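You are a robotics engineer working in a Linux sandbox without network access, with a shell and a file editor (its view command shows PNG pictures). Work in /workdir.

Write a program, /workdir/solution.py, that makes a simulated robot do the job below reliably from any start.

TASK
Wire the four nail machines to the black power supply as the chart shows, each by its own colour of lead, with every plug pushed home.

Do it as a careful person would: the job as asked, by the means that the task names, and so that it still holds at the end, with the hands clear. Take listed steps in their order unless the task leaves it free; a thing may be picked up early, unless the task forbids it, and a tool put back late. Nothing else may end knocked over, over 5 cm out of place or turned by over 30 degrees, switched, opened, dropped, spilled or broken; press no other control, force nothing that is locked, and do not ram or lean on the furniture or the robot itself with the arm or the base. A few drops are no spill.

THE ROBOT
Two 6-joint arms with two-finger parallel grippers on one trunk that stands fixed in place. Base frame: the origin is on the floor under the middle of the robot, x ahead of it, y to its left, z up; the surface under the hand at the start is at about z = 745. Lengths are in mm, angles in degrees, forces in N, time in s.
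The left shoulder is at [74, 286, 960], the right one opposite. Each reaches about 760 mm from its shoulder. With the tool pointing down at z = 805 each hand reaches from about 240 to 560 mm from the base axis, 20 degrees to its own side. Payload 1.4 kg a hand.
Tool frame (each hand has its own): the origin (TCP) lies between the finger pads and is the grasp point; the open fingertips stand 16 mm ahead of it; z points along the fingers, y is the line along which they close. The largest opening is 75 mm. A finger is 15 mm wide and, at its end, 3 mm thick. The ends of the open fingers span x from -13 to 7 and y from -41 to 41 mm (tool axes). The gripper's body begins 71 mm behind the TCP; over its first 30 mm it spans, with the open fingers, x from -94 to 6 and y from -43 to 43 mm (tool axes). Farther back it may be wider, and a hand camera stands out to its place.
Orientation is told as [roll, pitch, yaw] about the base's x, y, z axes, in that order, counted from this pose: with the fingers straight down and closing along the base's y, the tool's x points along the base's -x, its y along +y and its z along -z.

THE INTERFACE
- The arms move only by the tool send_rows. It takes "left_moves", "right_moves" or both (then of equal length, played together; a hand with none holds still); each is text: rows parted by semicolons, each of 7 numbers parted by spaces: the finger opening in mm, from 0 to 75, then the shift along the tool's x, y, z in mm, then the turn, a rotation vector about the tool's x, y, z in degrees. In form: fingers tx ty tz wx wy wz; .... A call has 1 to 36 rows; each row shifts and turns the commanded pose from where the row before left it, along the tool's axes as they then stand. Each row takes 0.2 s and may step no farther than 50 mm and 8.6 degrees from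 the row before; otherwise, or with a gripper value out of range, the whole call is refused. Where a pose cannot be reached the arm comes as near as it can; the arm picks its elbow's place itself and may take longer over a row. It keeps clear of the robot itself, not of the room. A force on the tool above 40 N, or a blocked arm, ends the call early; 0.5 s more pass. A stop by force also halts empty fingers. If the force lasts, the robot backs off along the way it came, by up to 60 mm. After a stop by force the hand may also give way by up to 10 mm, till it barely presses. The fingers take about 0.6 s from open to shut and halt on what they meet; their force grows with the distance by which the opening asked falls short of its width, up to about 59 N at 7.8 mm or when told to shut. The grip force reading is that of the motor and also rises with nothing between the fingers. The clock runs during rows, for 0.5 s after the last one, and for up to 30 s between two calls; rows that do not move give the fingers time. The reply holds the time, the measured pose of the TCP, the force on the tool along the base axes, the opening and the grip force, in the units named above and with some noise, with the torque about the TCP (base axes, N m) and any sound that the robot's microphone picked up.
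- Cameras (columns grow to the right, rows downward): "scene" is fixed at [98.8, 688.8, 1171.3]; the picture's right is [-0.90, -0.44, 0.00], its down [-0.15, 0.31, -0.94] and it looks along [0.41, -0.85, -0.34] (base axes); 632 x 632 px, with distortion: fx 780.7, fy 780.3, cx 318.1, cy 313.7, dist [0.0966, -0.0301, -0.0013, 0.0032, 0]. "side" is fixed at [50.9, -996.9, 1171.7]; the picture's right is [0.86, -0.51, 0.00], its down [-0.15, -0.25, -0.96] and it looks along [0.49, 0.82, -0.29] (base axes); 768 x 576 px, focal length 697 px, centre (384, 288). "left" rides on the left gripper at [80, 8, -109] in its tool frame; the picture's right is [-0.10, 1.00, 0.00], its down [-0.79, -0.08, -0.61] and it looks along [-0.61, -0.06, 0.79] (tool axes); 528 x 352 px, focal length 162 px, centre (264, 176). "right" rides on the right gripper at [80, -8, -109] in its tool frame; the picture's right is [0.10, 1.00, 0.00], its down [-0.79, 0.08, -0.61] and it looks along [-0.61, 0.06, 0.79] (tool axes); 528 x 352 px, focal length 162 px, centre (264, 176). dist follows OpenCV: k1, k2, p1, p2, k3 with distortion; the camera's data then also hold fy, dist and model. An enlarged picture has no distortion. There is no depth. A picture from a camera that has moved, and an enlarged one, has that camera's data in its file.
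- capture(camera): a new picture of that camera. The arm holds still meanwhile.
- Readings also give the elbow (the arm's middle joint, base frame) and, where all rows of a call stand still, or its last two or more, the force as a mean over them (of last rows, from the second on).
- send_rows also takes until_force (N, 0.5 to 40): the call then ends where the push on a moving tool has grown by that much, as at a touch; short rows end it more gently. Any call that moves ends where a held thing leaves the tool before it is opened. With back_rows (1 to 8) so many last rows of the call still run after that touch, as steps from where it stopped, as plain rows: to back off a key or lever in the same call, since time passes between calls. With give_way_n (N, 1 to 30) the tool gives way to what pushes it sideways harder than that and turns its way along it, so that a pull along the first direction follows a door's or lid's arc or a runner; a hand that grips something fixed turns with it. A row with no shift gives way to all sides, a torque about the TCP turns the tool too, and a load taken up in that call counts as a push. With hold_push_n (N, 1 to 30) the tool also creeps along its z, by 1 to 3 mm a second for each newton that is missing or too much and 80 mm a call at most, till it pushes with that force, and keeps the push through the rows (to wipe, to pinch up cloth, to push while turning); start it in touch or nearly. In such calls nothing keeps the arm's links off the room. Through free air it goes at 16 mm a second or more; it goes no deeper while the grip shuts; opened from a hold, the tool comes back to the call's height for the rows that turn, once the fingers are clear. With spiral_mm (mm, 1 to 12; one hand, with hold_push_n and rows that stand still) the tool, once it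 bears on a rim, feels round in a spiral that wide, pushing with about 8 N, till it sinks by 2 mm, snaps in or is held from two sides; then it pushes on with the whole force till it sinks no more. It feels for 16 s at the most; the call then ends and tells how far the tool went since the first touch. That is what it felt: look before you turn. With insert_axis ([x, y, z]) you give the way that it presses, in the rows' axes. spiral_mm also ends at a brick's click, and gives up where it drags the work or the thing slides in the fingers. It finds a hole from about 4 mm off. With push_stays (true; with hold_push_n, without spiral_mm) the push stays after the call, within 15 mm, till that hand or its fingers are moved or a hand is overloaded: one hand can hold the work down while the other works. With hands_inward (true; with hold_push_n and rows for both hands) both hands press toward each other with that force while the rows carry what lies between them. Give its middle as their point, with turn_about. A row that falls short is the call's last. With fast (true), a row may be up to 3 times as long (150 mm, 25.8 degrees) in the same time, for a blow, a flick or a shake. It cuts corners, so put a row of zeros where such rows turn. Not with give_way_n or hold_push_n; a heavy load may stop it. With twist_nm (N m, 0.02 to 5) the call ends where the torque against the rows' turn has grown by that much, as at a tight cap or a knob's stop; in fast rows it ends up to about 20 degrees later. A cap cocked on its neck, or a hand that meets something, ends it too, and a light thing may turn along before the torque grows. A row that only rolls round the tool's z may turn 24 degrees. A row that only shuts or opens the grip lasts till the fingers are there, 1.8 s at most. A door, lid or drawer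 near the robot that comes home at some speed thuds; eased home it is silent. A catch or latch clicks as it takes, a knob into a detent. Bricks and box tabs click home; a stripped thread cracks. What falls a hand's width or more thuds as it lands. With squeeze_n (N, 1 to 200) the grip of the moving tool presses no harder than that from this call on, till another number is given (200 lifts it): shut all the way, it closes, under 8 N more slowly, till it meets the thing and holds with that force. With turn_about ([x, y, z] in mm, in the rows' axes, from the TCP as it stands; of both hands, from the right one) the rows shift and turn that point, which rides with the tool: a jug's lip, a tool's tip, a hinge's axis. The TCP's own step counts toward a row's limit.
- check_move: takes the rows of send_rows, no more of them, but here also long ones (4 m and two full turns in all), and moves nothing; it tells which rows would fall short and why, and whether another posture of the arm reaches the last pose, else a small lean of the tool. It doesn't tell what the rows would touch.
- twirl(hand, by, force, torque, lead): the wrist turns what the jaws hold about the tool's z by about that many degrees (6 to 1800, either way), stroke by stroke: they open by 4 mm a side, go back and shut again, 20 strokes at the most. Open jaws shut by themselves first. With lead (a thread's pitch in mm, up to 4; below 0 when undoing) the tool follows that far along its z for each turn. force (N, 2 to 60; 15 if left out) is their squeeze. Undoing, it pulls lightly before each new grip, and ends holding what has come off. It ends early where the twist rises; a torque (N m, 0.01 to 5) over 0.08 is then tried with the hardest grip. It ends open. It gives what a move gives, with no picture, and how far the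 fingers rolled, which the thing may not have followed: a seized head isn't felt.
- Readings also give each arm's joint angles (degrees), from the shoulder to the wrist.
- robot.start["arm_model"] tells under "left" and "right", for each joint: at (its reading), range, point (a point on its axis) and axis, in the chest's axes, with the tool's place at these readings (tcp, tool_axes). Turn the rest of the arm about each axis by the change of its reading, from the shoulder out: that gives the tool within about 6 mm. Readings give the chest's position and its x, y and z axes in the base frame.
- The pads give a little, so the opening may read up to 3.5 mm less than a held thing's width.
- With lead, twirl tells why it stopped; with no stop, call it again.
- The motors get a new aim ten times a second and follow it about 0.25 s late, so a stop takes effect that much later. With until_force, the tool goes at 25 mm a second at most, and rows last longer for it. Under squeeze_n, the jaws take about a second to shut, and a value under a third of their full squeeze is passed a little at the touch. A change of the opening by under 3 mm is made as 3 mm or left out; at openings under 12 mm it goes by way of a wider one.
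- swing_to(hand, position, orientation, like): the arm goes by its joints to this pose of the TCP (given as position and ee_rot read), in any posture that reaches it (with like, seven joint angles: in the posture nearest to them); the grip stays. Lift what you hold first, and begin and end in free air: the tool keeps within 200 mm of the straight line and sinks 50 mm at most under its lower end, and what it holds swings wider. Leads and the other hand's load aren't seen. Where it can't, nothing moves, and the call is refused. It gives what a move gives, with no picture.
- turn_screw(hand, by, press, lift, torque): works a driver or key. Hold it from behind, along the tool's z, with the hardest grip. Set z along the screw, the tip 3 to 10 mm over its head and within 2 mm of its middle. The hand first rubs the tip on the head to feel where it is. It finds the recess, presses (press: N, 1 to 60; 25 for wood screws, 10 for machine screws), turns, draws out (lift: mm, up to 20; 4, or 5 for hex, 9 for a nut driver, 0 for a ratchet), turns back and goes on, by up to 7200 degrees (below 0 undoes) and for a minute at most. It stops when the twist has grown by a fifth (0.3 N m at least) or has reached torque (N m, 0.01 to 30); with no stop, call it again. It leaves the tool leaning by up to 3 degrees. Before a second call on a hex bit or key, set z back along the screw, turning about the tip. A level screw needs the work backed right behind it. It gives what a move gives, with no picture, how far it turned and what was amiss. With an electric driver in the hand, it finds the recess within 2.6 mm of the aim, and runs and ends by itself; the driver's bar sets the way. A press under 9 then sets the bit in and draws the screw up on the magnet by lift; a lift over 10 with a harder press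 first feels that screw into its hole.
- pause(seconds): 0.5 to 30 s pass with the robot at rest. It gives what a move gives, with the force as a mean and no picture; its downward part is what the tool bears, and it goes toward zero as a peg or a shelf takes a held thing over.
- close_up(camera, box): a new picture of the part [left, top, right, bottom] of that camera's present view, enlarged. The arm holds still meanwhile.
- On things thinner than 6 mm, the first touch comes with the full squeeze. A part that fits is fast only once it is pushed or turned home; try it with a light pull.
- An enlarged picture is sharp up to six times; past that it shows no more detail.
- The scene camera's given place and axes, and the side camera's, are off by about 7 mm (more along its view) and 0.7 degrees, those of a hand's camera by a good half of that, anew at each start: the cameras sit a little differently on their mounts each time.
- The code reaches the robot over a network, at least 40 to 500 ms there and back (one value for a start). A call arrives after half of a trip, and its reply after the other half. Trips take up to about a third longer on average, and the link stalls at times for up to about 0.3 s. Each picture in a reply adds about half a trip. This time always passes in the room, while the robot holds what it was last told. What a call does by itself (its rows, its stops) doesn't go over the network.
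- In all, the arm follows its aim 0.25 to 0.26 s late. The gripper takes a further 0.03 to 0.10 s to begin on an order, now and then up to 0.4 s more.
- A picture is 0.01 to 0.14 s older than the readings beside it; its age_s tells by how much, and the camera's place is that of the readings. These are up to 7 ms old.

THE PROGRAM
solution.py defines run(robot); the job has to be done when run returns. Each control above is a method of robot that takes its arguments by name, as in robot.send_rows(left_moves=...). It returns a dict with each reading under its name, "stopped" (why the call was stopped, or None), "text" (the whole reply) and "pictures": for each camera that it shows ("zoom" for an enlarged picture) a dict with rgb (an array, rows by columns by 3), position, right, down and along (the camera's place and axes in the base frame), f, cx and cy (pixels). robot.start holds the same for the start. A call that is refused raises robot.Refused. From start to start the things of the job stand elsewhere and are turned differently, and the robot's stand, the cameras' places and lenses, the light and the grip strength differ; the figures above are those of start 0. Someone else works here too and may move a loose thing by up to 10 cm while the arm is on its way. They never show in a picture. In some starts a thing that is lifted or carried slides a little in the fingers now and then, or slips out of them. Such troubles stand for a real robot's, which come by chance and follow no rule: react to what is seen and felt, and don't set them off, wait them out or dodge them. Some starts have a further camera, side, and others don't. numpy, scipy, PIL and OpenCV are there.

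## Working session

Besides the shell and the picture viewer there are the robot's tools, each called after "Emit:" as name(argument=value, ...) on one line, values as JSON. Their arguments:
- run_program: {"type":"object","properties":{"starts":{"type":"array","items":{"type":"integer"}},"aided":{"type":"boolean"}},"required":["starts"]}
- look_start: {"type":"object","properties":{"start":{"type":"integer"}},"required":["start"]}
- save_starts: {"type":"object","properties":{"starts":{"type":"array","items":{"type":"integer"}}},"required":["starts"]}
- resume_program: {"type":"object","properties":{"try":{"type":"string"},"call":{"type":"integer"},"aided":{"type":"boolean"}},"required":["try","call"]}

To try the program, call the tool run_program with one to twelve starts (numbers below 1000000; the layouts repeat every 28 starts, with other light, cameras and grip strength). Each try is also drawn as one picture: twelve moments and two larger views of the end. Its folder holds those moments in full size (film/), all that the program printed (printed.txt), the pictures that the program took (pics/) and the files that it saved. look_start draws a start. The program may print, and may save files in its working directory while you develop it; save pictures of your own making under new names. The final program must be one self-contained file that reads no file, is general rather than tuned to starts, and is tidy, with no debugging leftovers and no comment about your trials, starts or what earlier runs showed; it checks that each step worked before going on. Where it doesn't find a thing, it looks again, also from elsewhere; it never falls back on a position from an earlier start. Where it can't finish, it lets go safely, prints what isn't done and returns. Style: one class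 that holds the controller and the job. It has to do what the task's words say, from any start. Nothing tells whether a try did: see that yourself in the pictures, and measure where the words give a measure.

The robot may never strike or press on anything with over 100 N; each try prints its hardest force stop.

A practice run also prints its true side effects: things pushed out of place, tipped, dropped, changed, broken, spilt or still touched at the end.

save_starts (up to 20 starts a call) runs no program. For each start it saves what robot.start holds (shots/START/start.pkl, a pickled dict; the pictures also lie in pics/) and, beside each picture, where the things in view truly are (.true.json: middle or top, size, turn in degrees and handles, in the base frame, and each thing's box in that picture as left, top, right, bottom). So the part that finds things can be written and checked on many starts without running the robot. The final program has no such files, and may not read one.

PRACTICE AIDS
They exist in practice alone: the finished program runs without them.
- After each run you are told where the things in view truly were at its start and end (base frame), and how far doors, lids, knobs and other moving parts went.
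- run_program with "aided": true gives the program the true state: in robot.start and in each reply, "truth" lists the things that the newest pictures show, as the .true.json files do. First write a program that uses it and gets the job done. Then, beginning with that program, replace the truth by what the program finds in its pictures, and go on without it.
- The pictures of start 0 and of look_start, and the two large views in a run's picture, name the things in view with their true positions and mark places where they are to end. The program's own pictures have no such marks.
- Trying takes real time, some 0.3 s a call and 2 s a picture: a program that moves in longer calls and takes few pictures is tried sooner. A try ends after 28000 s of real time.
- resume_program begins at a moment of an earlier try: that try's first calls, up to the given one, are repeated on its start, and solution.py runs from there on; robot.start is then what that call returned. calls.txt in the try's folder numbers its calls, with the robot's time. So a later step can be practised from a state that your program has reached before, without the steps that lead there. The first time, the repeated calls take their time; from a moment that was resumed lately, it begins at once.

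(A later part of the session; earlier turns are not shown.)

```bash
cd /workdir && ls && wc -l src/*.py && cat build.sh && ls runs | tail -40 | tr '\n' ' ' && df -h . | tail -1
```

```text
__pycache__
build.sh
dev
pics
runs
shots
solution.py
src
start0
tmp
  222 src/00_head.py
  257 src/10_arm.py
  346 src/20_survey.py
   91 src/25_chart.py
  135 src/30_plugs.py
  300 src/40_plan.py
  348 src/50_act.py
    3 src/90_end.py
 1702 total
#!/bin/bash
cd /workdir; if [ -z "$1" ]; then cat src/*.py > solution.py; else cat src/*.py dev/rec.py dev/$1.py > solution.py; fi; python3 -m py_compile solution.py
023_start34 023_start35 023_start36 023_start37 023_start38 023_start39 023_start40 023_start42 023_start53 024_start41 024_start43 024_start44 024_start45 024_start48 024_start49 024_start50 024_start51 024_start55 024_start56 024_start60 024_start63 025_start41 025_start49 025_start55 025_start56 025_start60 025_start63 026_start69 026_start71 026_start72 026_start73 026_start74 026_start75 026_start76 026_start77 026_start78 026_start79 026_start80 026_start82 027_start80 /dev/vda        252G   12G   71G  14% /
```

```bash
cd /workdir && cat src/00_head.py src/10_arm.py
```

```text
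"""Wire the four nail machines to the power supply as the chart shows.

Lengths are in mm and poses are 4x4 matrices. The job is worked out in the bench
frame: the base frame, levelled and shifted so that the bench top is z = 0.
"""
from contextlib import suppress
from itertools import compress, permutations, product
from types import SimpleNamespace as Record

import cv2
import numpy as np
from scipy import ndimage, sparse
from scipy.spatial.transform import Rotation

UP = np.array([0.0, 0.0, 1.0])
TOOL_DOWN = np.diag([-1.0, 1.0, -1.0])
JOINTS = [0, 1, 3, 4, 5, 6]  # the readings that belong to real joints
STIFFNESS = np.array([70e3, 70e3, 70e3, 9e3, 9e3, 9e3])  # of the joints, N mm a radian
MOUNT = (146, 416, 833, 893)  # the slab that carries the arms: its front, half its width, bottom and top
BENCH_GUESS = 745.0
APRON = 210.0  # a lead that is laid down farther than this from the machines may slide off the bench
TETHER = 500.0  # how far apart a lead's plugs may be without it pulling taut

# Paints: hue, its tolerance, least and greatest saturation.
LEADS = {"red": (358, 13, 0.5, 1.0), "green": (122, 28, 0.33, 1.0),
         "yellow": (47, 13, 0.52, 1.0), "blue": (223, 16, 0.42, 1.0)}
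MACHINES = {"nail drill": (352, 20, 0.17, 0.5), "wax warmer": (282, 32, 0.15, 0.6),
            "brush cleaner": (172, 24, 0.2, 0.75)}
WHITE_MACHINE, SUPPLY = "dust fan", "power supply"

# A plug is measured from its shoulder, where the metal barrel leaves the body.
PLUG_RADIUS = 6.0
BARREL = 9.0
BODY = ((0.0, 6.0), (-28.0, 6.0))  # (place along the axis, radius)
RELIEF = ((-28.0, 4.1), (-38.0, 2.8))
SOCKET_HEIGHT = 34.0
SOCKET_RADII = (3.2, 5.4, 8.8, 11.5)  # hole, gap, metal ring, surrounding face
# Blocks behind a socket: half their width, from and to which depth, height.
MACHINE_SIZE = ((55, 1, 110, 66), (45, 8, 85, 106))
OUTLET_SIZE = ((32, 1, 220, 66),)
PLUGGED_SIZE = ((6, -45, 0, 41),)

TILT = 35.0  # lean of the hand that keeps its body off the machines
OPENING = 22.0
FINGER_END = np.array([-0.5, 0.0, 16.0])  # the middle of the fingers' ends, in tool axes
BODY_HOLD = -13.0  # where along a plug the fingers' ends take it
# Grips: where along the lead, whether the hand faces against it, and its leans. Only the first can push a plug in.
# The others lift a plug to a better place, or haul it out over the bench by its cable.
PLUGGING = Record(hold=BODY_HOLD, flip=0, tilt=TILT, roll=0, haul=False)
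GRIPS = [PLUGGING] + [
    Record(hold=hold, flip=flip, tilt=tilt, roll=roll, haul=haul)
    for haul, holds in ((False, (BODY_HOLD, -50, -65, -80, -100, -120, -145)), (True, range(-70, -300, -25)))
    for hold, flip, (tilt, roll) in product(holds, (0, 180), ((5, 0), (25, 0), (8, 18), (8, -18)))]
SURE = 0.62  # the share of its outline from which on a plug is beyond doubt
STRAIN = 16.0  # the hand trails its command by more than this only where something holds it back
FLEX = 0.33  # mm by which the arm bends for each newton without the motors reading it
# Balls (x, y, z, radius) in tool axes that cover the fingers, the gripper's body, the wrist and the camera.
HAND = np.array([(x, side * y, z, r) for side in (-1, 1) for x, y, z, r in (
    (3, 13, 13, 3), (-5, 13, 13, 3), (-22, 18, -8, 4), (-42, 24, -31, 5), (-78, 30, -53, 6), (0, 20, -25, 6),
    (0, 30, -55, 6), (-84, 34, -80, 11), (-44, 34, -80, 11), (-4, 34, -80, 11), (-44, 0, -125, 33),
    (-44, 0, -170, 42), (35, 4, -120, 9), (87, 6, -118, 20))], float)


def unit(v):
    return v / np.linalg.norm(v, axis=-1, keepdims=True)


def turn(vector):
    return cv2.Rodrigues(np.asarray(vector, float))[0]


def turn_of(matrix):
    return Rotation.from_matrix(matrix).as_rotvec()


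def pose(rotation, position):
    result = np.eye(4)
    result[:3, :3], result[:3, 3] = rotation, position
    return result


def inverse(frame):
    return pose(frame[:3, :3].T, -frame[:3, :3].T @ frame[:3, 3])


def apply(frame, points):
    return points @ frame[:3, :3].T + frame[:3, 3]


def shifted(frame, shift):
    return pose(frame[:3, :3], frame[:3, 3] + shift)


def heading(yaw):
    return np.array([np.cos(np.radians(yaw)), np.sin(np.radians(yaw)), 0.0])


def yaw_of(vector):
    return np.degrees(np.arctan2(vector[1], vector[0]))


def wrap(angle):
    return (angle + 180) % 360 - 180


def attitude(yaw, tilt, roll=0.0):
    """Tool axes that face yaw, the fingers leaning forward by tilt and sideways by roll."""
    yaw, tilt, roll = np.radians([yaw, tilt, roll])
    return turn([0, 0, yaw]) @ turn([roll, 0, 0]) @ turn([0, -tilt, 0]) @ TOOL_DOWN


def difference(goal, frame):
    """The shift and the rotation vector that lead from frame to goal."""
    return goal[:3, 3] - frame[:3, 3], turn_of(goal[:3, :3] @ frame[:3, :3].T)


def line(start, goal, step, angle=7.0):
    """Evenly spaced poses after start, up to goal."""
    shift, spin = difference(goal, start)
    count = int(np.ceil(max(1, np.linalg.norm(shift) / step, np.degrees(np.linalg.norm(spin)) / angle)))
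    return [pose(turn(spin * k) @ start[:3, :3], start[:3, 3] + shift * k)
            for k in np.arange(1, count + 1) / count]


def hand_gap(*beyond):
    """The hand's distance from a block, from how far its balls lie beyond the block in each direction."""
    return np.min(np.linalg.norm(np.maximum(beyond, 0), axis=0) - HAND[:, 3])


def project(view, points):
    """Pixel (column, row) of points; what lies behind the camera falls far outside."""
    local = (points - view.camera[:3, 3]) @ view.camera[:3, :3]
    return local[..., :2] / np.maximum(local[..., 2:], 1.0) * view.f + view.centre


def sight(view, pixels):
    """Directions of pixels in the camera's own axes."""
    flat = (np.asarray(pixels, float) - view.centre) / view.f
    return unit(np.concatenate([flat, np.ones_like(flat[..., :1])], axis=-1))


def sample(image, pixels):
    return cv2.remap(image, pixels.astype(np.float32), None, cv2.INTER_LINEAR)


def in_sight(view, pixels):
    """Which pixels lie in the picture and clear of the camera's own gripper."""
    x, y = np.moveaxis((pixels - view.centre) / view.f, -1, 0)
    hand = (y > -0.22) & (np.abs(x) < np.minimum(0.65 * (y + 0.3), 0.6) + view.opening / 280)
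    return ~hand & (pixels >= 0).all(-1) & (pixels <= np.array(view.rgb.shape[1::-1]) - 1).all(-1)


def between_fingers(view, points):
    """Which points the camera sees through the gap between fingers that hold a plug."""
    eye, points = apply(inverse(view.tool), view.camera[:3, 3]), apply(inverse(view.tool), points)
    clear = True
    for normal, offset, half in (([1, 0, 0], 6.0, 6.8), ([1, 0, -0.87], -21.0, 5.3)):
        share = (offset - eye @ normal) / ((points - eye) @ normal)
        clear = clear & (np.abs(eye[1] + share * (points[..., 1] - eye[1])) < half)
    return clear


def grid(origin, across, down, columns, rows):
    """Points of a plane, laid out like a picture."""
    return origin + np.multiply.outer(rows, down)[:, None] + np.multiply.outer(columns, across)[None]


def meeting(origins, directions):
    """The point nearest to a bundle of rays, or to each of several bundles."""
    normal = np.eye(3) * (1 + 1e-9) - directions[..., :, None] * directions[..., None, :]
    return np.linalg.solve(normal.sum(-3), (normal @ origins[..., None]).sum(-3))[..., 0]


def crossings(origins, rays, height, within):
    """Points near a height in which three or more rays meet, the best supported first."""
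    origins, rays, places = np.reshape(origins, (-1, 3)), np.reshape(rays, (-1, 3)), []
    pairs = np.argwhere(np.triu(np.abs(rays @ rays.T) < 0.97))
    points = meeting(origins[pairs], rays[pairs])
    close = np.linalg.norm(np.cross(points - origins[pairs[:, 0]], rays[pairs[:, 0]]), axis=1) < 1.8
    points = points[close & (np.abs(points[:, 2] - height) < within)]
    support = np.linalg.norm(np.cross(points[:, None] - origins, rays), axis=2) < 1.8
    while len(support) and support.sum(1).max() >= 3:
        best = support[support.sum(1).argmax()].copy()
        point = meeting(origins[best], rays[best])
        if (rays[best] @ rays[best].T).min() < 0.97:
            places.append(point)
        support &= ~best & (np.linalg.norm(np.cross(point - origins, rays), axis=1) > 5)
    return places


def hsv(rgb):
    return np.moveaxis(cv2.cvtColor(rgb.astype(np.float32) / 255, cv2.COLOR_RGB2HSV), -1, 0)


def painted(rgb, paint):
    """Where a picture shows a paint."""
    hue, tolerance, least, greatest = paint
    h, s, v = hsv(rgb)
    return (np.abs(wrap(h - hue)) < tolerance) & (s >= least) & (s <= greatest) & (s * v > 0.06)


def cabled(rgb, but=None):
    """Where a picture shows any lead, but for one colour."""
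    masks = [painted(rgb, (hue, tolerance, 0.75 * least, 1.0))
             for colour, (hue, tolerance, least, _) in LEADS.items() if colour != but]
    return np.any(masks, axis=0).astype(np.float32)


def strength(rgb, paint):
    """How much of a paint each pixel holds; grey, white and black hold none."""
    h, s, v = hsv(rgb)
    return s * v * np.exp(-0.5 * (wrap(h - paint[0]) / paint[1]) ** 2) * np.minimum(1, s / (1.4 * paint[2])) ** 2


def summit(values, index):
    """The place of a sampled peak, to a fraction of a sample."""
    if not 0 < index < len(values) - 1:
        return float(index)
    before, top, after = values[index - 1:index + 2]
    return index + 0.5 * (after - before) / max(2 * top - before - after, 1e-9)


class Wirer:
    """The controller of both arms and the wiring job."""

    # What an arm's readings miss: six joint zeros, the camera's shift and turn on its mount,
    # the sag of the shoulder and of two wrist joints per mm of lever, and the first joint's play.
    ERROR_MEAN = np.r_[np.zeros(12), 1.8e-5, 9e-5, 14e-5, 0.002]
    ERROR_SPREAD = np.r_[0.02, 0.012, 0.012, [0.05] * 3, 3, 3, 6, [0.005] * 3, 0.6e-5, 3e-5, 5e-5, 0.0006]

    def __init__(self, robot):
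        self.robot = robot
        self.level = pose(np.eye(3), -BENCH_GUESS * UP)
        self.arms = [self.make_arm("left", 1), self.make_arm("right", -1)]
        self.views, self.links = [], []
        self.inlets, self.outlets = [], []
        self.row, self.heard, self.strained = None, "", False
        self.voltages, self.failures = {}, []
        self.take(robot.start)
        for arm in self.arms:
            arm.aim = arm.read

    # ---- arm model

    def make_arm(self, name, side):
        start = self.robot.start
        model = start["arm_model"][name]
        chest = pose(np.array(start["chest axes"]).T, start["chest position"])
        tool = pose(turn(turn_of(np.array(model["tool_axes"]).T)), model["tcp"])
        angles = np.radians(model["at"])[JOINTS]
        picture = start["pictures"][name]
        return Record(
            name=name, side=side, rest=angles, rest_tool=chest @ tool, angles=angles,
            limits=np.radians(model["range"])[JOINTS],
            points=apply(chest, np.array(model["point"])[JOINTS]),
            axes=unit(np.array(model["axis"])[JOINTS] @ chest[:3, :3].T),
            mount=inverse(self.reading(start, name)) @ self.camera_of(picture),
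            f=picture["f"], size=np.array(picture["rgb"].shape[1::-1]), gains=np.ones(3),
            error=self.ERROR_MEAN.copy(), play=0.0, opening=start[name + "_gripper_width"], held=None, lost=False)

    @staticmethod
    def reading(reply, name):
        rotation = Rotation.from_euler("xyz", reply[name + "_ee_rot"], degrees=True).as_matrix()
        return pose(rotation @ TOOL_DOWN, reply[name + "_position"])

    @staticmethod
    def camera_of(picture):
        axes = np.c_[picture["right"], picture["down"], picture["along"]]
        return pose(turn(turn_of(axes)), picture["position"])

    @staticmethod
    def chain(arm, angles):
        """The tool's pose and each joint's point and axis at these angles (base frame)."""
        rotation, shift = np.eye(3), np.zeros(3)
        points, axes = np.empty((6, 3)), np.empty((6, 3))
        for k in range(6):
            points[k], axes[k] = rotation @ arm.points[k] + shift, rotation @ arm.axes[k]
            rotation = rotation @ turn(arm.axes[k] * (angles[k] - arm.rest[k]))
            shift = points[k] - rotation @ arm.points[k]
        return pose(rotation, shift) @ arm.rest_tool, points, axes

    def solve(self, arm, goal):
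        """True joint angles for a pose of the tool, or None where it is too far."""
        goal = inverse(self.level) @ goal
        bearing = yaw_of(apply(goal, np.array([-44.0, 0, -166])) - arm.points[0])
        sense = np.sign(arm.axes[0, 2])
        angles = np.radians([sense * bearing, 45, 80, 40, 90, sense * wrap(bearing - yaw_of(-goal[:3, 0]))])
        for _ in range(16):
            tool, points, axes = self.chain(arm, angles)
            shift, spin = difference(goal, tool)
            miss = np.r_[shift, 200 * spin]
            if np.abs(miss).max() < 0.2:
                return angles
            slope = np.vstack([np.cross(axes, tool[:3, 3] - points).T, 200 * axes.T])
            step = np.linalg.solve(slope.T @ slope + 25 * np.eye(6), slope.T @ miss)
            angles = angles + step * min(1.0, 0.6 / np.abs(step).max())
        return None

    def reach(self, arm, goal):
        """What is left at a pose, in degrees of the tightest joint or mm from the mount; negative if out of reach."""
        angles = self.solve(arm, goal)
        if angles is None:
            return -90.0
        room = np.minimum(angles - arm.limits[:, 0], arm.limits[:, 1] - angles) - np.abs(arm.error[:6])
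        x, y, z = apply(self.chain(arm, angles - arm.error[:6])[0], HAND[:, :3]).T
        gap = hand_gap(x - MOUNT[0], np.abs(y) - MOUNT[1], np.maximum(MOUNT[2] - z, z - MOUNT[3]))
        return min(np.degrees(room).min(), np.degrees(angles[2]) - 28, gap - 19)

    def correction(self, arm, angles, play, error):
        """The motion from where the motors read the hand to where it truly is (base frame)."""
        tool, points, axes = self.chain(arm, angles)
        lever = np.sum(np.cross(points[5] + 25 * tool[:3, 2] - points, -UP) * axes, axis=1)
        true = angles + error[:6]
        true[[1, 3, 4]] += error[12:15] * lever[[1, 3, 4]]
        true[0] += error[15] * play
        return self.chain(arm, true)[0] @ inverse(tool)

    def tool(self, arm):
        return self.level @ self.correction(arm, arm.angles, arm.play, arm.error) @ arm.read

    def as_read(self, arm, goal):
        """What the motors have to read for the tool to be truly at goal."""
        angles = self.solve(arm, goal)
        angles = arm.angles if angles is None else angles - arm.error[:6]
        return inverse(self.level @ self.correction(arm, angles, arm.play, arm.error)) @ goal

    def bearing(self, arm, read, point, force):
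        """The aim that makes the soft joints hold a read pose while the tool pushes with a force at a point."""
        angles = self.solve(arm, self.level @ read)
        angles = arm.angles if angles is None else angles
        tool, points, axes = self.chain(arm, angles)
        torques = np.cross(axes, apply(inverse(self.level), point) - points) @ (force @ self.level[:3, :3])
        return self.chain(arm, angles + torques / STIFFNESS)[0] @ inverse(tool) @ read

    def take(self, reply):
        """Keep the readings and the sounds of a reply."""
        self.heard += reply.get("heard") or ""
        for arm in self.arms:
            angles = np.radians(reply[arm.name + "_joint angles"])[JOINTS]
            arm.play = np.clip(arm.play - (angles[0] - arm.angles[0]) / self.ERROR_MEAN[15], -1, 1)
            arm.angles, arm.read = angles, self.reading(reply, arm.name)
            arm.width = reply[arm.name + "_gripper_width"]

    def other(self, arm):
        return self.arms[arm is self.arms[0]]

    # ---- motion

    def send(self, arm, aims):
        """Lead the commanded pose through some aims; False if the robot stopped early or fell short."""
        for first in range(0, len(aims), 36):
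            rows = []
            for aim in aims[first:first + 36]:
                step = inverse(arm.aim) @ aim
                numbers = [arm.opening, *step[:3, 3], *np.degrees(turn_of(step[:3, :3]))]
                rows.append(" ".join(f"{number:.3f}" for number in numbers))
                arm.aim = aim
            reply = self.robot.send_rows(**{arm.name + "_moves": "; ".join(rows)})
            self.take(reply)
            if reply["stopped"]:
                self.take(self.robot.pause(seconds=1.5))
            if reply["stopped"] or "out of reach" in reply["text"]:
                self.log("  SHORT", reply["text"].partition("(row")[2][:80])
                arm.aim, arm.lost = arm.read, True
                return False
        return True

    def regain(self, arm):
        """Make the commanded pose known again after the robot has changed it, by giving it outright in free air."""
        self.nudge(arm, max(0, 90 - self.tool(arm)[2, 3]) * UP)
        aim = arm.read
        angles = Rotation.from_matrix(aim[:3, :3] @ TOOL_DOWN).as_euler("xyz", degrees=True)
        with suppress(self.robot.Refused):
            self.take(self.robot.swing_to(hand=arm.name, position=aim[:3, 3].tolist(), orientation=angles.tolist(),
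                                          like=np.insert(np.degrees(arm.angles), 2, 0).tolist()))
            arm.aim, arm.lost = aim, False

    def lag(self, arm):
        """How far the command is ahead of the hand."""
        return self.level[:3, :3] @ (arm.aim - arm.read)[:3, 3]

    def move(self, arm, goals, step=30.0):
        """Go along straight lines through poses; a carried lead that pulls taut turns the hand back."""
        aims = [arm.aim]
        for goal in goals:
            aims += line(aims[-1], self.as_read(arm, goal), min(step, 20) if arm.held else step, 8.0)
        if not arm.held:
            return self.send(arm, aims[1:] + aims[-1:])
        done = 0
        for k in range(1, len(aims)):
            if k + 1 == len(aims) or np.linalg.norm((aims[k] - aims[done])[:3, 3]) > 17:
                if not self.send(arm, aims[done + 1:k + 1]) or arm.width < 1:
                    return False
                if np.linalg.norm(self.lag(arm)) > STRAIN:
                    self.log("  STRAIN", self.lag(arm))
                    self.send(arm, aims[max(0, done - 1):k][::-1])
                    self.strained = True
                    return False
                done = k
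        return True

    def nudge(self, arm, shift):
        """Shift the commanded pose from where it is."""
        return self.send(arm, line(arm.aim, shifted(arm.aim, shift @ self.level[:3, :3]), 5.0))

    def creep(self, arm, goal, way, within, pace=3.0):
        """Advance along way to goal in small steps, working off what friction leaves to the sides."""
        for _ in range(16):
            shift = (goal - self.tool(arm))[:3, 3]
            ahead = shift @ way
            aside = shift - ahead * way
            off = np.linalg.norm(aside)
            if (ahead < 1 and off < within) or np.linalg.norm(self.lag(arm)) > 0.7 * STRAIN:
                break
            step = np.clip(0.8 * ahead, -pace, pace * np.clip(2.5 - off / within, 0, 1))
            if not self.nudge(arm, step * way + aside * min(0.6, 3 / off)):
                return False
        return True

    def sink(self, arm):
        """Let the fingers go on by a few millimetres, till they meet something."""
        for step in (3, 2.5, 2.5, 2.5):
            before = self.tool(arm)
            self.nudge(arm, step * unit(before[:3, 2] - UP))
            if (before - self.tool(arm))[2, 3] < 0.45 * step:
                break

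    def grip(self, arm, opening, rows=1):
        arm.opening = opening
        self.send(arm, [arm.aim] * rows)

    def clearance(self, goal, spare=None):
        """The hand's least distance from the machines, the supply and their plugs, but for that in spare."""
        centres, least = apply(goal, HAND[:, :3]), 99.0
        for socket in self.inlets + self.outlets:
            if np.linalg.norm(socket.centre - goal[:3, 3]) < 330:
                depth = (centres - socket.centre) @ socket.axis
                across = np.abs((centres - socket.centre) @ np.cross(socket.axis, UP))
                for half, front, back, top in socket.size + PLUGGED_SIZE * bool(socket.plug and socket is not spare):
                    gap = hand_gap(across - half, np.maximum(front - depth, depth - back), centres[:, 2] - top)
                    least = min(least, gap)
        return least

    def swing(self, arm, start, goal):
        """Poses on the straight line from start to goal, turning the way that the wrist can."""
        first, last = self.solve(arm, start), self.solve(arm, goal)
        if first is None or last is None:
            return line(start, goal, 40, 16)
        count = int(max(np.degrees(np.abs(last - first).max()) / 15, np.linalg.norm((goal - start)[:3, 3]) / 55)) + 1
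        return [pose((self.level @ self.chain(arm, first + k * (last - first))[0])[:3, :3],
                     (start + k * (goal - start))[:3, 3]) for k in np.arange(1, count + 1) / count]

    def travel(self, arm, goal):
        """Go to a pose by the lowest way that the arm can follow clear of the station."""
        if arm.lost and not arm.held:
            self.regain(arm)
        start, routes = self.tool(arm), []
        for height, retreat in product((75, 110, 150), (0, 50, 100, -50)):
            back = -retreat * self.row.ahead if self.row else 0
            ends = [shifted(end, max(0, height - end[2, 3]) * UP + back * ((self.clearance(end) < 60) == (retreat > 0)))
                    for end in (start, goal)]
            route = [ends[0], *self.swing(arm, *ends), goal]
            flaw = max(max(0, 15 - self.clearance(stop)) + max(0, 2 - self.reach(arm, stop)) / 4 for stop in route[:-1])
            routes.append((flaw, len(routes), route))
            if flaw == 0:
                break
        route = min(routes)[2]
        return self.move(arm, [b for a, b in zip([start] + route, route) if np.abs(a - b).max() > 0.01 or b is goal])

    def park(self, arm):
        goal = pose(attitude(0, 5), [260, 420 * arm.side, 230])
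        if np.linalg.norm((self.tool(arm) - goal)[:3, 3]) > 30:
            self.travel(arm, goal)

    def go(self, arm, goal):
        """Travel with the other arm out of the way."""
        self.park(self.other(arm))
        return self.travel(arm, goal) or (not arm.held and self.travel(arm, goal))
```

```bash
cd /workdir && cat src/20_survey.py src/25_chart.py
```

```text
    # ---- pictures and self-calibration

    def look(self, arm, at=None, zoom=1.0):
        """A picture of the hand's camera, enlarged about a point if one is given."""
        view = Record(arm=arm, angles=arm.angles, play=arm.play, opening=arm.width, read=arm.read @ arm.mount,
                      f=arm.f, centre=arm.size / 2)
        if at is None:
            reply = self.robot.capture(camera=arm.name)
        else:
            self.locate(view)
            half = arm.size / zoom / 2
            middle = np.clip(project(view, at), half, arm.size - half)
            box = [int(round(edge)) for edge in np.r_[middle - half, middle + half]]
            reply = self.robot.close_up(camera=arm.name, box=box)
        picture = reply["pictures"][arm.name if at is None else "zoom"]
        view.rgb = np.clip(picture["rgb"] * arm.gains, 0, 255).astype(np.uint8)
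        view.f, view.centre = picture["f"], np.array([picture["cx"], picture["cy"]]) - 0.5
        view.read = self.camera_of(picture)
        self.locate(view)
        return view

    def locate(self, view):
        """Work out where the tool and the camera truly were for a view."""
        arm, error = view.arm, view.arm.error
        view.tool = self.level @ self.correction(arm, view.angles, view.play, error) @ view.read @ inverse(arm.mount)
        view.camera = view.tool @ pose(turn(error[9:12]) @ arm.mount[:3, :3], arm.mount[:3, 3] + error[6:9])

    def remember(self, view):
        """Add a view to the survey and link its features with those of the earlier ones."""
        rows, columns = np.indices(view.rgb.shape[:2])
        mask = in_sight(view, np.dstack([columns, rows])).astype(np.uint8)
        sift = cv2.SIFT_create(nfeatures=800, contrastThreshold=0.015)
        spots, keys = sift.detectAndCompute(cv2.cvtColor(view.rgb, cv2.COLOR_RGB2GRAY), mask)
        if len(spots) < 20:
            return
        view.keys = np.sqrt(keys / keys.sum(1, keepdims=True))
        view.rays = sight(view, np.array([spot.pt for spot in spots]) - 0.25)
        view.first = sum(len(earlier.rays) for earlier in self.views)
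        self.links += [self.match(view, earlier) + [view.first, earlier.first] for earlier in self.views]
        self.views.append(view)

    @staticmethod
    def match(first, second):
        """Pairs of features in which two views see the same things."""
        alike = first.keys @ second.keys.T
        best = alike.argmax(1)
        runner_up, winner = (1 - np.partition(alike, -2, axis=1)[:, -2:]).T
        keep = np.flatnonzero((winner < 0.64 * runner_up) & (alike.argmax(0)[best] == np.arange(len(best))))
        pairs = np.c_[keep, best[keep]]
        if len(pairs) < 18:
            return pairs[:0]
        a, b = first.rays[pairs[:, 0]], second.rays[pairs[:, 1]]
        _, fits = cv2.findEssentialMat(a[:, :2] / a[:, 2:], b[:, :2] / b[:, 2:], np.eye(3),
                                       cv2.USAC_FAST, 0.99, 0.004, 100)
        return pairs[:0] if fits is None or np.count_nonzero(fits) < 16 else pairs[fits.ravel() > 0]

    def tracks(self):
        """Features that were seen from three or more places: (thing, view, ray) of each sighting."""
        links, rays = np.concatenate(self.links), np.concatenate([view.rays for view in self.views])
        owner = np.repeat(np.arange(len(self.views)), [len(view.rays) for view in self.views])
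        graph = sparse.coo_matrix((np.ones(len(links)), links.T), shape=(len(rays),) * 2)
        thing = sparse.csgraph.connected_components(graph, directed=False)[1]
        stand = np.unique([view.angles for view in self.views], axis=0, return_inverse=True)[1].ravel()
        views, stands = (np.bincount(np.unique(np.c_[thing, by], axis=0)[:, 0]) for by in (owner, stand[owner]))
        keep = ((stands >= 3) & (views == np.bincount(thing)))[thing]
        return np.unique(thing[keep], return_inverse=True)[1], owner[keep], rays[keep]

    def calibrate(self):
        """Choose both arms' errors so that the rays to each feature meet; False if they still miss."""
        thing, owner, rays = self.tracks()
        if len(thing) < 200:
            return False
        member = sparse.csr_matrix((np.ones(len(thing)), (thing, np.arange(len(thing)))))
        weights = np.ones((len(thing), 1))

        def misses(guess):
            for arm, part in zip(self.arms, guess.reshape(2, -1)):
                arm.error = self.ERROR_MEAN + part * self.ERROR_SPREAD
            for view in self.views:
                self.locate(view)
            cameras = np.array([view.camera for view in self.views])[owner]
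            eyes, lines = cameras[:, :3, 3], np.einsum("nij,nj->ni", cameras[:, :3, :3], rays)
            normal = (np.eye(3) * (1 + 1e-8) - lines[:, :, None] * lines[:, None, :]) * weights[:, None] ** 2
            points = np.linalg.solve((member @ normal.reshape(-1, 9)).reshape(-1, 3, 3),
                                     (member @ np.einsum("nij,nj->ni", normal, eyes))[..., None])[..., 0]
            return np.cross(lines, unit(points[thing] - eyes))

        guess = np.concatenate([(arm.error - self.ERROR_MEAN) / self.ERROR_SPREAD for arm in self.arms])
        for scale in (0.05, 0.02, 0.01, 0.005, 0.003, 0.003, 0.002, 0.002, 0.002, 0.002):
            weights = 1 / (1 + np.sum(misses(guess) ** 2, 1, keepdims=True) / (2 * scale) ** 2) / (3 * scale)
            miss = (misses(guess) * weights).ravel()
            slope = np.array([(misses(guess + 1e-4 * step) * weights).ravel() - miss
                              for step in np.eye(len(guess))]) / 1e-4
            guess = guess - np.linalg.solve(slope @ slope.T + np.eye(len(guess)), slope @ miss + guess)
        self.dbg = np.sqrt(np.diag(np.linalg.inv(slope @ slope.T + np.eye(len(guess))))), len(thing), np.median(np.linalg.norm(misses(guess), axis=1))
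        return np.median(np.linalg.norm(misses(guess), axis=1)) < 0.005

    # ---- the station

    def overview(self, higher):
        """Look over the bench from high up, in many postures of each arm."""
        postures = [(300, 330, 230, 0, 5, 0), (330, 380, 200, 40, 25, -15), (370, 300, 180, -55, 30, 10),
                    (380, 180, 170, 30, 35, 15), (340, 130, 170, -90, 20, -15), (390, 130, 170, -10, 0, 0),
                    (330, 200, 180, -20, 25, -28), (350, 280, 170, -10, 30, 28), (380, 330, 170, -5, 0, 0)]
        for arm in self.arms:
            arm.opening = 0
            self.move(arm, [pose(attitude(0, 5), [300, 330 * arm.side, 230])])
        for arm in self.arms:
            for x, y, z, yaw, tilt, roll in postures:
                goal = pose(attitude(yaw * arm.side, tilt, roll * arm.side), [x, y * arm.side, z + higher])
                if self.reach(arm, goal) > 0:
                    self.move(arm, [goal])
                    self.remember(self.look(arm))

    def balance(self):
        """Take each camera's colour cast out, by the grey of the bench."""
        points = grid(np.zeros(3), heading(0), heading(90), np.arange(320, 480, 8), np.arange(-300, 500, 8))
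        for arm in self.arms:
            views = [view for view in self.views if view.arm is arm]
            seen = np.concatenate([sample(v.rgb, project(v, points))[in_sight(v, project(v, points))] for v in views])
            seen = seen[(seen.max(1) > 50) & (seen.min(1) > 0.7 * seen.max(1))]
            gains = 1 / np.median(seen / seen.mean(1, keepdims=True), axis=0)
            arm.gains = arm.gains * gains
            for view in views:
                view.rgb = np.clip(view.rgb * gains, 0, 255).astype(np.uint8)

    def find_row(self):
        """The line of the machines' fronts, roughly, from where the views agree on their colours."""
        points = grid(np.zeros(3), heading(0), heading(90), np.arange(0, 900, 6), np.arange(-900, 900, 6))
        shares = []
        for height in (12, 50):
            seen, votes = 3, 0
            for view in self.views:
                pixels = project(view, points + height * UP)
                flat, clear = sample(view.rgb, pixels), in_sight(view, pixels)
                seen = seen + clear
                votes = votes + np.array([painted(flat, paint) & clear for paint in MACHINES.values()])
            shares.append(ndimage.uniform_filter(votes / seen, (1, 3, 3)))
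        shares = ndimage.uniform_filter(np.min(shares, axis=0), (1, 9, 9)).reshape(len(MACHINES), -1)
        if shares.max(1).min() < 0.15:
            return None
        points, places = points.reshape(-1, 3), []
        for share in shares:
            near = np.linalg.norm(points - points[share.argmax()], axis=1) < 90
            places.append(points[near & (share > 0.7 * share.max())].mean(0))
        middle = np.mean(places, axis=0)
        ahead = np.cross(np.linalg.svd(places - middle)[2][0], UP)
        ahead *= np.sign(ahead @ middle)
        right = np.cross(ahead, UP)
        spread = (places - middle) @ right
        self.dbg2 = shares.max(1), np.array(places)[:, :2].ravel()
        return Record(middle=middle + right * (spread.max() + spread.min()) / 2 - 25 * ahead,
                      ahead=ahead, right=right, half=np.ptp(spread) / 2)

    def sweep(self, stops, distance, height):
        """Look at the fronts from close by, at some stops along the row."""
        row = self.row
        for arm in self.arms:
            self.park(self.other(arm))
            arm.opening = 0
            for k, along in enumerate(stops[::arm.side]):
                spot = row.middle + along * row.right
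                for back, roll in product((distance, distance + 50), (0, 25)):
                    goal = pose(attitude(yaw_of(row.ahead) - 22 * (-1) ** k * arm.side, TILT, -roll * arm.side),
                                spot - back * row.ahead + height * UP)
                    if goal[1, 3] * arm.side > -90 and self.reach(arm, goal) > 3:
                        self.move(arm, [goal])
                        self.remember(self.look(arm))
                        self.remember(self.look(arm, spot + 20 * row.ahead + SOCKET_HEIGHT * UP, 2.2))
                        break

    @staticmethod
    def ringness(patch, clear, scale):
        """How well the rings of a socket explain the clear part of a face (scale: pixels a mm) about each pixel."""
        reach = np.arange(-int(12 * scale), int(12 * scale) + 1) / scale
        radius = np.hypot(*np.meshgrid(reach, reach))
        zones = np.diff([0 * radius] + [np.clip((edge - radius) * scale + 0.5, 0, 1) for edge in SOCKET_RADII], axis=0)
        crown = np.clip(-4 * reach[:, None] / np.maximum(radius, 1) - 1.5, 0, 1) * zones[2]  # catches the light
        zones = np.array([*zones[:2], zones[2] - crown, crown, zones[3]])
        tones = np.log(patch / 100 + 0.15)
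        layers = (np.dstack([tones, np.sum(tones ** 2, 2), np.ones(clear.shape)]) * clear[..., None]).astype(np.float32)
        sums = np.array([cv2.filter2D(layers, -1, zone / zones.sum()) for zone in zones])
        areas = np.maximum(sums[..., 4], 1e-4)
        flat = np.sum(sums[..., :3].sum(0) ** 2, 2) / areas.sum(0)
        explained = np.sum(np.sum(sums[..., :3] ** 2, 3) / areas, 0) - flat
        hole, ring = (sums[part, ..., :3].mean(3).sum(0) / areas[part].sum(0) for part in ([0], [2, 3]))
        seen = np.min((areas / (zones.sum((1, 2), keepdims=True) / zones.sum()))[[0, 1, 2, 4]], 0)
        return explained / (sums[..., 3].sum(0) - flat + 0.004 * areas.sum(0)) * (ring > hole + 0.2) * (seen > 0.3)

    def rings(self, view, origin, axis, width, height, scale):
        """Socket-like spots about origin on the upright plane across axis, best first: (score, point)."""
        right = np.cross(axis, UP)
        columns, rows = (np.arange(-half - 12, half + 12.01, 1 / scale) for half in (width, height))
        points = grid(origin, right, -UP, columns, rows)
        pixels = project(view, points)
        clear = in_sight(view, pixels) | (view.opening > 8 and between_fingers(view, points))
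        score = self.ringness(sample(view.rgb, pixels), clear, scale)
        edge = int(12 * scale)
        peaks = (score == ndimage.maximum_filter(score, int(8 * scale))) & (score > 0.4)
        found = [(score[i, j], origin + right * (columns[0] + summit(score[i], j) / scale)
                  - UP * (rows[0] + summit(score[:, j], i) / scale))
                 for i, j in np.argwhere(peaks[edge:-edge, edge:-edge]) + edge]
        return sorted(found, key=lambda spot: -spot[0])

    def find_sockets(self):
        """Places where the rays to socket-like spots in several views meet."""
        row, origins, rays = self.row, [], []
        for view in self.views:
            eye, spots = view.camera[:3, 3], []
            for depth in (-30, 5, 40, 80, 120):
                foot = row.middle + row.right * ((eye - row.middle) @ row.right) + depth * row.ahead
                spots += self.rings(view, foot + SOCKET_HEIGHT * UP, row.ahead, 220, 30, 1.0)
            own = []
            for score, point in sorted(spots, key=lambda spot: -spot[0]):
                if score > 0.55 and all(np.linalg.norm(unit(point - eye) - ray) > 0.02 for ray in own):
                    own.append(unit(point - eye))
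            origins += [eye] * len(own)
            rays += own
        return [place for place in crossings(origins, rays, SOCKET_HEIGHT, 25)
                if abs((place - row.middle) @ row.ahead) < 150]

    def facing(self, point, axis, count):
        """The survey's sharpest views of a spot on a front."""
        def sharpness(view):
            way = point - view.camera[:3, 3]
            return in_sight(view, project(view, point)) * view.f * (unit(way) @ axis) / np.linalg.norm(way)
        return [view for view in sorted(self.views, key=sharpness)[-count:] if sharpness(view) > 0]

    def tint(self, points):
        """The colour of an upright patch, as a picture of one pixel."""
        patches = [sample(view.rgb, project(view, points)) for view in self.facing(points.mean((0, 1)), self.row.ahead, 4)]
        return np.median(patches or np.zeros((1, 1, 1, 3)), axis=(0, 1, 2)).reshape(1, 1, 3)

    def front_of(self, place):
        """Whose front a socket is in, by the colour beside it."""
        colour = self.tint(grid(place, self.row.right, UP, np.r_[-28:-13:2, 14:29:2], np.arange(-8, 5, 3)))
        names = [name for name, paint in MACHINES.items() if painted(colour, paint).all()]
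        return names[0] if names else WHITE_MACHINE if colour.mean() > 60 else SUPPLY

    @staticmethod
    def front_axis(views, place, guess):
        """The way into a machine: the turn of its front at which its foot and its writing come out level."""
        yaws, total = yaw_of(guess) + np.arange(-35, 35.1), 0
        for view in views:
            scores = []
            for yaw in yaws:
                pixels = project(view, grid(place, heading(yaw - 90), UP, np.arange(-45, 46), np.arange(-40, 29)))
                clear = in_sight(view, pixels)
                steps = np.diff(np.log(sample(view.rgb, pixels) + 20.0), axis=0) * (clear[1:] & clear[:-1])[..., None]
                scores.append(np.sum(steps.mean(1) ** 2))
            total = total + np.array(scores)
        return heading(yaws[0] + summit(total, total.argmax()))

    def level_bench(self, sockets):
        """Tilt and shift the frame so that plugs and sockets lie at their heights; returns that motion."""
        points = [place - SOCKET_HEIGHT * UP for place in sockets]
        height = np.median(points, axis=0)[2]
        self.reframe(pose(np.eye(3), -height * UP))
        points = [point - height * UP for point in points]
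        for colour in LEADS:
            seen = [(view.camera[:3, 3], unit(self.middle(plug) - view.camera[:3, 3]))
                    for view in self.views if view.f < 1.1 * view.arm.f
                    for plug in self.spot_plugs(view, colour) if plug.scores[0] > 0.75]
            if seen:
                points += [place - PLUG_RADIUS * UP for place in crossings(*zip(*seen), PLUG_RADIUS, 15)[:2]]
        points = np.array(points)
        middle = points.mean(0) * [1, 1, 0]
        terms, weights = np.c_[(points - middle)[:, :2], np.ones(len(points))], np.ones(len(points))
        for _ in range(8):
            plane = np.linalg.solve(terms.T * weights @ terms + np.diag([600, 600, 0]), terms.T * weights @ points[:, 2])
            weights = 1 / (1 + (points[:, 2] - terms @ plane) ** 2)
        self.dbg4 = height, np.degrees(plane[:2]), points[:, 2] - terms @ plane
        rotation = turn([-plane[1], plane[0], 0])
        motion = pose(rotation, middle - rotation @ (middle + plane[2] * UP))
        self.reframe(motion)
        return motion @ pose(np.eye(3), -height * UP)

    def reframe(self, motion):
        self.level = motion @ self.level
        for view in self.views:
            self.locate(view)

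    def map_station(self):
        """Name the sockets and note the bodies they are in; False unless all eight were found."""
        fronts = {}
        for place in self.find_sockets():
            fronts.setdefault(self.front_of(place), []).append(place)
        names = [*MACHINES, WHITE_MACHINE]
        if any(name not in fronts for name in names) or len(fronts.get(SUPPLY, [])) < 4:
            return False
        outlets = sorted(fronts[SUPPLY][:4], key=lambda place: place @ self.row.right)
        if np.ptp(np.diff(outlets, axis=0), axis=0).max() > 6:
            return False
        places = np.array([fronts[name][0] for name in names] + outlets)
        inlets, outlets = apply(self.level_bench(places), places).reshape(2, 4, 3)
        right = np.linalg.svd((inlets - inlets.mean(0)) * [1, 1, 0])[2][0]
        self.row.right = right * np.sign(right @ self.row.right)
        self.row.ahead, self.row.middle = np.cross(UP, self.row.right), inlets.mean(0) * [1, 1, 0]
        self.inlets = [Record(name=name, centre=place, size=MACHINE_SIZE, plug=False, home=False, regrips=0,
                              axis=self.front_axis(self.facing(place, self.row.ahead, 6), place, self.row.ahead))
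                       for name, place in zip(names, inlets)]
        axis = unit(np.cross(UP, [-3, -1, 1, 3] @ outlets))
        self.outlets = [Record(name=f"outlet {k + 1}", centre=place, axis=axis, size=OUTLET_SIZE, plug=False,
                               home=False, regrips=0) for k, place in enumerate(outlets)]
        return True

    def relocate(self, socket, centre, axis):
        """Note a new place for a socket and for the others in its front."""
        rotation = turn(np.radians(yaw_of(axis) - yaw_of(socket.axis)) * UP)
        motion = pose(rotation, centre - rotation @ socket.centre)
        self.log("  AGAIN", socket.name, centre - socket.centre, yaw_of(axis) - yaw_of(socket.axis))
        for moved in self.outlets if socket.size is OUTLET_SIZE else [socket]:
            moved.centre, moved.axis = apply(motion, moved.centre), heading(yaw_of(axis))

    def find_again(self, socket):
        """Look for an empty socket about its known place; True if it is seen."""
        self.views, self.links = [], []
        self.sweep((socket.centre - self.row.middle) @ self.row.right + np.linspace(-120, 120, 5), 70, 140)
        is_outlet = socket.size is OUTLET_SIZE
        for place in self.find_sockets():
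            if abs(place[2] - socket.centre[2]) > 4 or self.front_of(place) != (SUPPLY if is_outlet else socket.name):
                continue
            found = Record(centre=place, axis=self.front_axis(self.facing(place, socket.axis, 6), place, socket.axis))
            if is_outlet and max(LEADS, key=lambda colour: self.label_fit(self.voltages[colour], found)) != socket.colour:
                continue
            self.relocate(socket, place, found.axis)
            return True
        self.log("  NOTAGAIN", socket.name)
        return False

    def survey(self):
        """Calibrate the arms, map the station and read the chart, looking again from elsewhere if need be."""
        for attempt, (distance, height) in enumerate([(60, 130), (100, 140), (30, 150)]):
            if attempt != 1 or self.row is None:
                self.overview(25 * attempt)
                if not self.calibrate():
                    continue
                self.balance()
                self.row = self.find_row()
            if self.row is not None:
                self.sweep(np.linspace(-1, 1, 11) * (self.row.half + 40), distance, height)
                if self.calibrate() and self.map_station() and self.read_chart():
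                    return True
        return False


    # ---- the chart

    def find_chart(self):
        """Both ends of each lead drawn on the chart, from the plane behind the row on which the views agree best."""
        row, best = self.row, None
        views = [view for view in self.views if view.f < 1.1 * view.arm.f]
        paints = [np.dstack([strength(view.rgb, paint) for paint in LEADS.values()]) for view in views]
        for depth, lean in product(range(120, 400, 10), range(0, 41, 10)):
            down = turn(-np.radians(lean) * row.right) @ -UP
            points = grid(row.middle + depth * row.ahead + 150 * UP, row.right, down,
                          np.arange(-700, 700, 4), np.arange(-201, 111, 3))
            seen, votes = 2, 0
            for view, paint in zip(views, paints):
                pixels = project(view, points)
                clear = in_sight(view, pixels)[..., None]
                seen, votes = seen + clear, votes + np.minimum(1, sample(paint, pixels) / 0.25) * clear
            shares = votes / seen
            strokes = np.maximum(0, shares - np.maximum(np.roll(shares, 5, 0), np.roll(shares, -5, 0)))
            scores = ndimage.uniform_filter(strokes ** 2, (7, 41, 1)).max(0).prod(1)
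            if best is None or scores.max() > best[0]:
                best = scores.max(), scores.argmax(), points, strokes
        _, column, points, strokes = best
        bars = ndimage.uniform_filter1d(strokes, 35, axis=1)[:, column]
        heights = bars.argmax(0)
        pieces = ndimage.label(strokes[heights, :, range(len(LEADS))].mean(0) > 0.4 * bars.max(0).mean())[0]
        drawn = np.flatnonzero(pieces == pieces[column])
        self.log("chart", bars.max(0), len(drawn))
        if bars.max(0).min() < 0.12 or len(drawn) < 20:
            return None
        return Record(down=unit(points[1, 0] - points[0, 0]), ends=points[heights][:, drawn[[0, -1]]])

    @staticmethod
    def lettering(view, points):
        """The light writing that a view shows in a dark box on a patch, cut out with a small margin; or None."""
        grey = cv2.cvtColor(sample(view.rgb, project(view, points)), cv2.COLOR_RGB2GRAY)
        light = grey > cv2.threshold(grey, 0, 1, cv2.THRESH_OTSU)[0]
        writing = ndimage.binary_opening(light & ndimage.binary_fill_holes(~light))
        left, top, width, height = cv2.boundingRect(ndimage.binary_dilation(writing, iterations=4).astype(np.uint8))
        return grey[top:top + height, left:left + width] if 20 < height < width < 3 * height else None

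    def label_fit(self, text, outlet):
        """How well some writing, in any size, matches the label over an outlet."""
        if text is None:
            return 0.0
        points = grid(outlet.centre, np.cross(outlet.axis, UP), -UP, np.arange(-30, 30, 0.4), np.arange(-34, -7, 0.4))
        labels = [cv2.cvtColor(sample(view.rgb, project(view, points)), cv2.COLOR_RGB2GRAY)
                  for view in self.facing(outlet.centre + 30 * UP, outlet.axis, 4)]
        sizes = [(round(rows * stretch * text.shape[1] / text.shape[0]), rows)
                 for rows, stretch in product(range(24, 45), (0.9, 1.0, 1.1))]
        return max((cv2.matchTemplate(label, cv2.resize(text, size), cv2.TM_CCOEFF_NORMED).max()
                    for label, size in product(labels, sizes)), default=0.0)

    @staticmethod
    def assign(sockets, fits, least):
        """Give each socket the lead that suits it, from a table of lead by socket; False if that is in doubt."""
        def total(order):
            return fits[range(len(order)), order].sum()

        second, best = sorted(permutations(range(len(sockets))), key=total)[-2:]
        for colour, k in zip(LEADS, best):
            sockets[k].colour = colour
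        log(best, round(total(best) - total(second), 2), fits[range(4), best])
        return total(best) - total(second) > 0.03 and fits[range(len(best)), best].min() > least

    def read_chart(self):
        """Note at each socket the colour of its lead; False if the chart can't be found or read for certain."""
        row, chart, fits = self.row, self.find_chart(), []
        if chart is None:
            return False
        for left, _ in chart.ends:
            name_box = grid(left, row.right, chart.down, np.arange(-100, -20, 3), np.arange(-20, 9, 2))
            hue, saturation, _ = hsv(self.tint(name_box)).ravel()
            fits.append([np.exp(-(wrap(hue - MACHINES[inlet.name][0]) / 50) ** 2) * min(1, saturation / 0.15)
                         if inlet.name in MACHINES else 1 - 3 * saturation for inlet in self.inlets])
        if not self.assign(self.inlets, np.array(fits), 0.2):
            return False
        boxes = np.array([grid(right, row.right, chart.down, np.arange(-20, 100, 0.7), np.arange(-34, 22, 0.7))
                          for _, right in chart.ends])
        middle = boxes.mean((0, 1, 2))
        stands = [view for view in self.facing(middle, row.ahead, 30)
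                  if in_sight(view, project(view, boxes[:, ::10, ::10])).all()]
        for stand in stands[:-5:-1]:
            self.go(stand.arm, stand.tool)
            view = self.look(stand.arm, middle, 2)
            texts = [self.lettering(view, box) for box in boxes]
            fits = np.array([[self.label_fit(text, outlet) for outlet in self.outlets] for text in texts])
            if self.assign(self.outlets, fits, 0.6):
                self.voltages = dict(zip(LEADS, texts))
                return True
        return False
```

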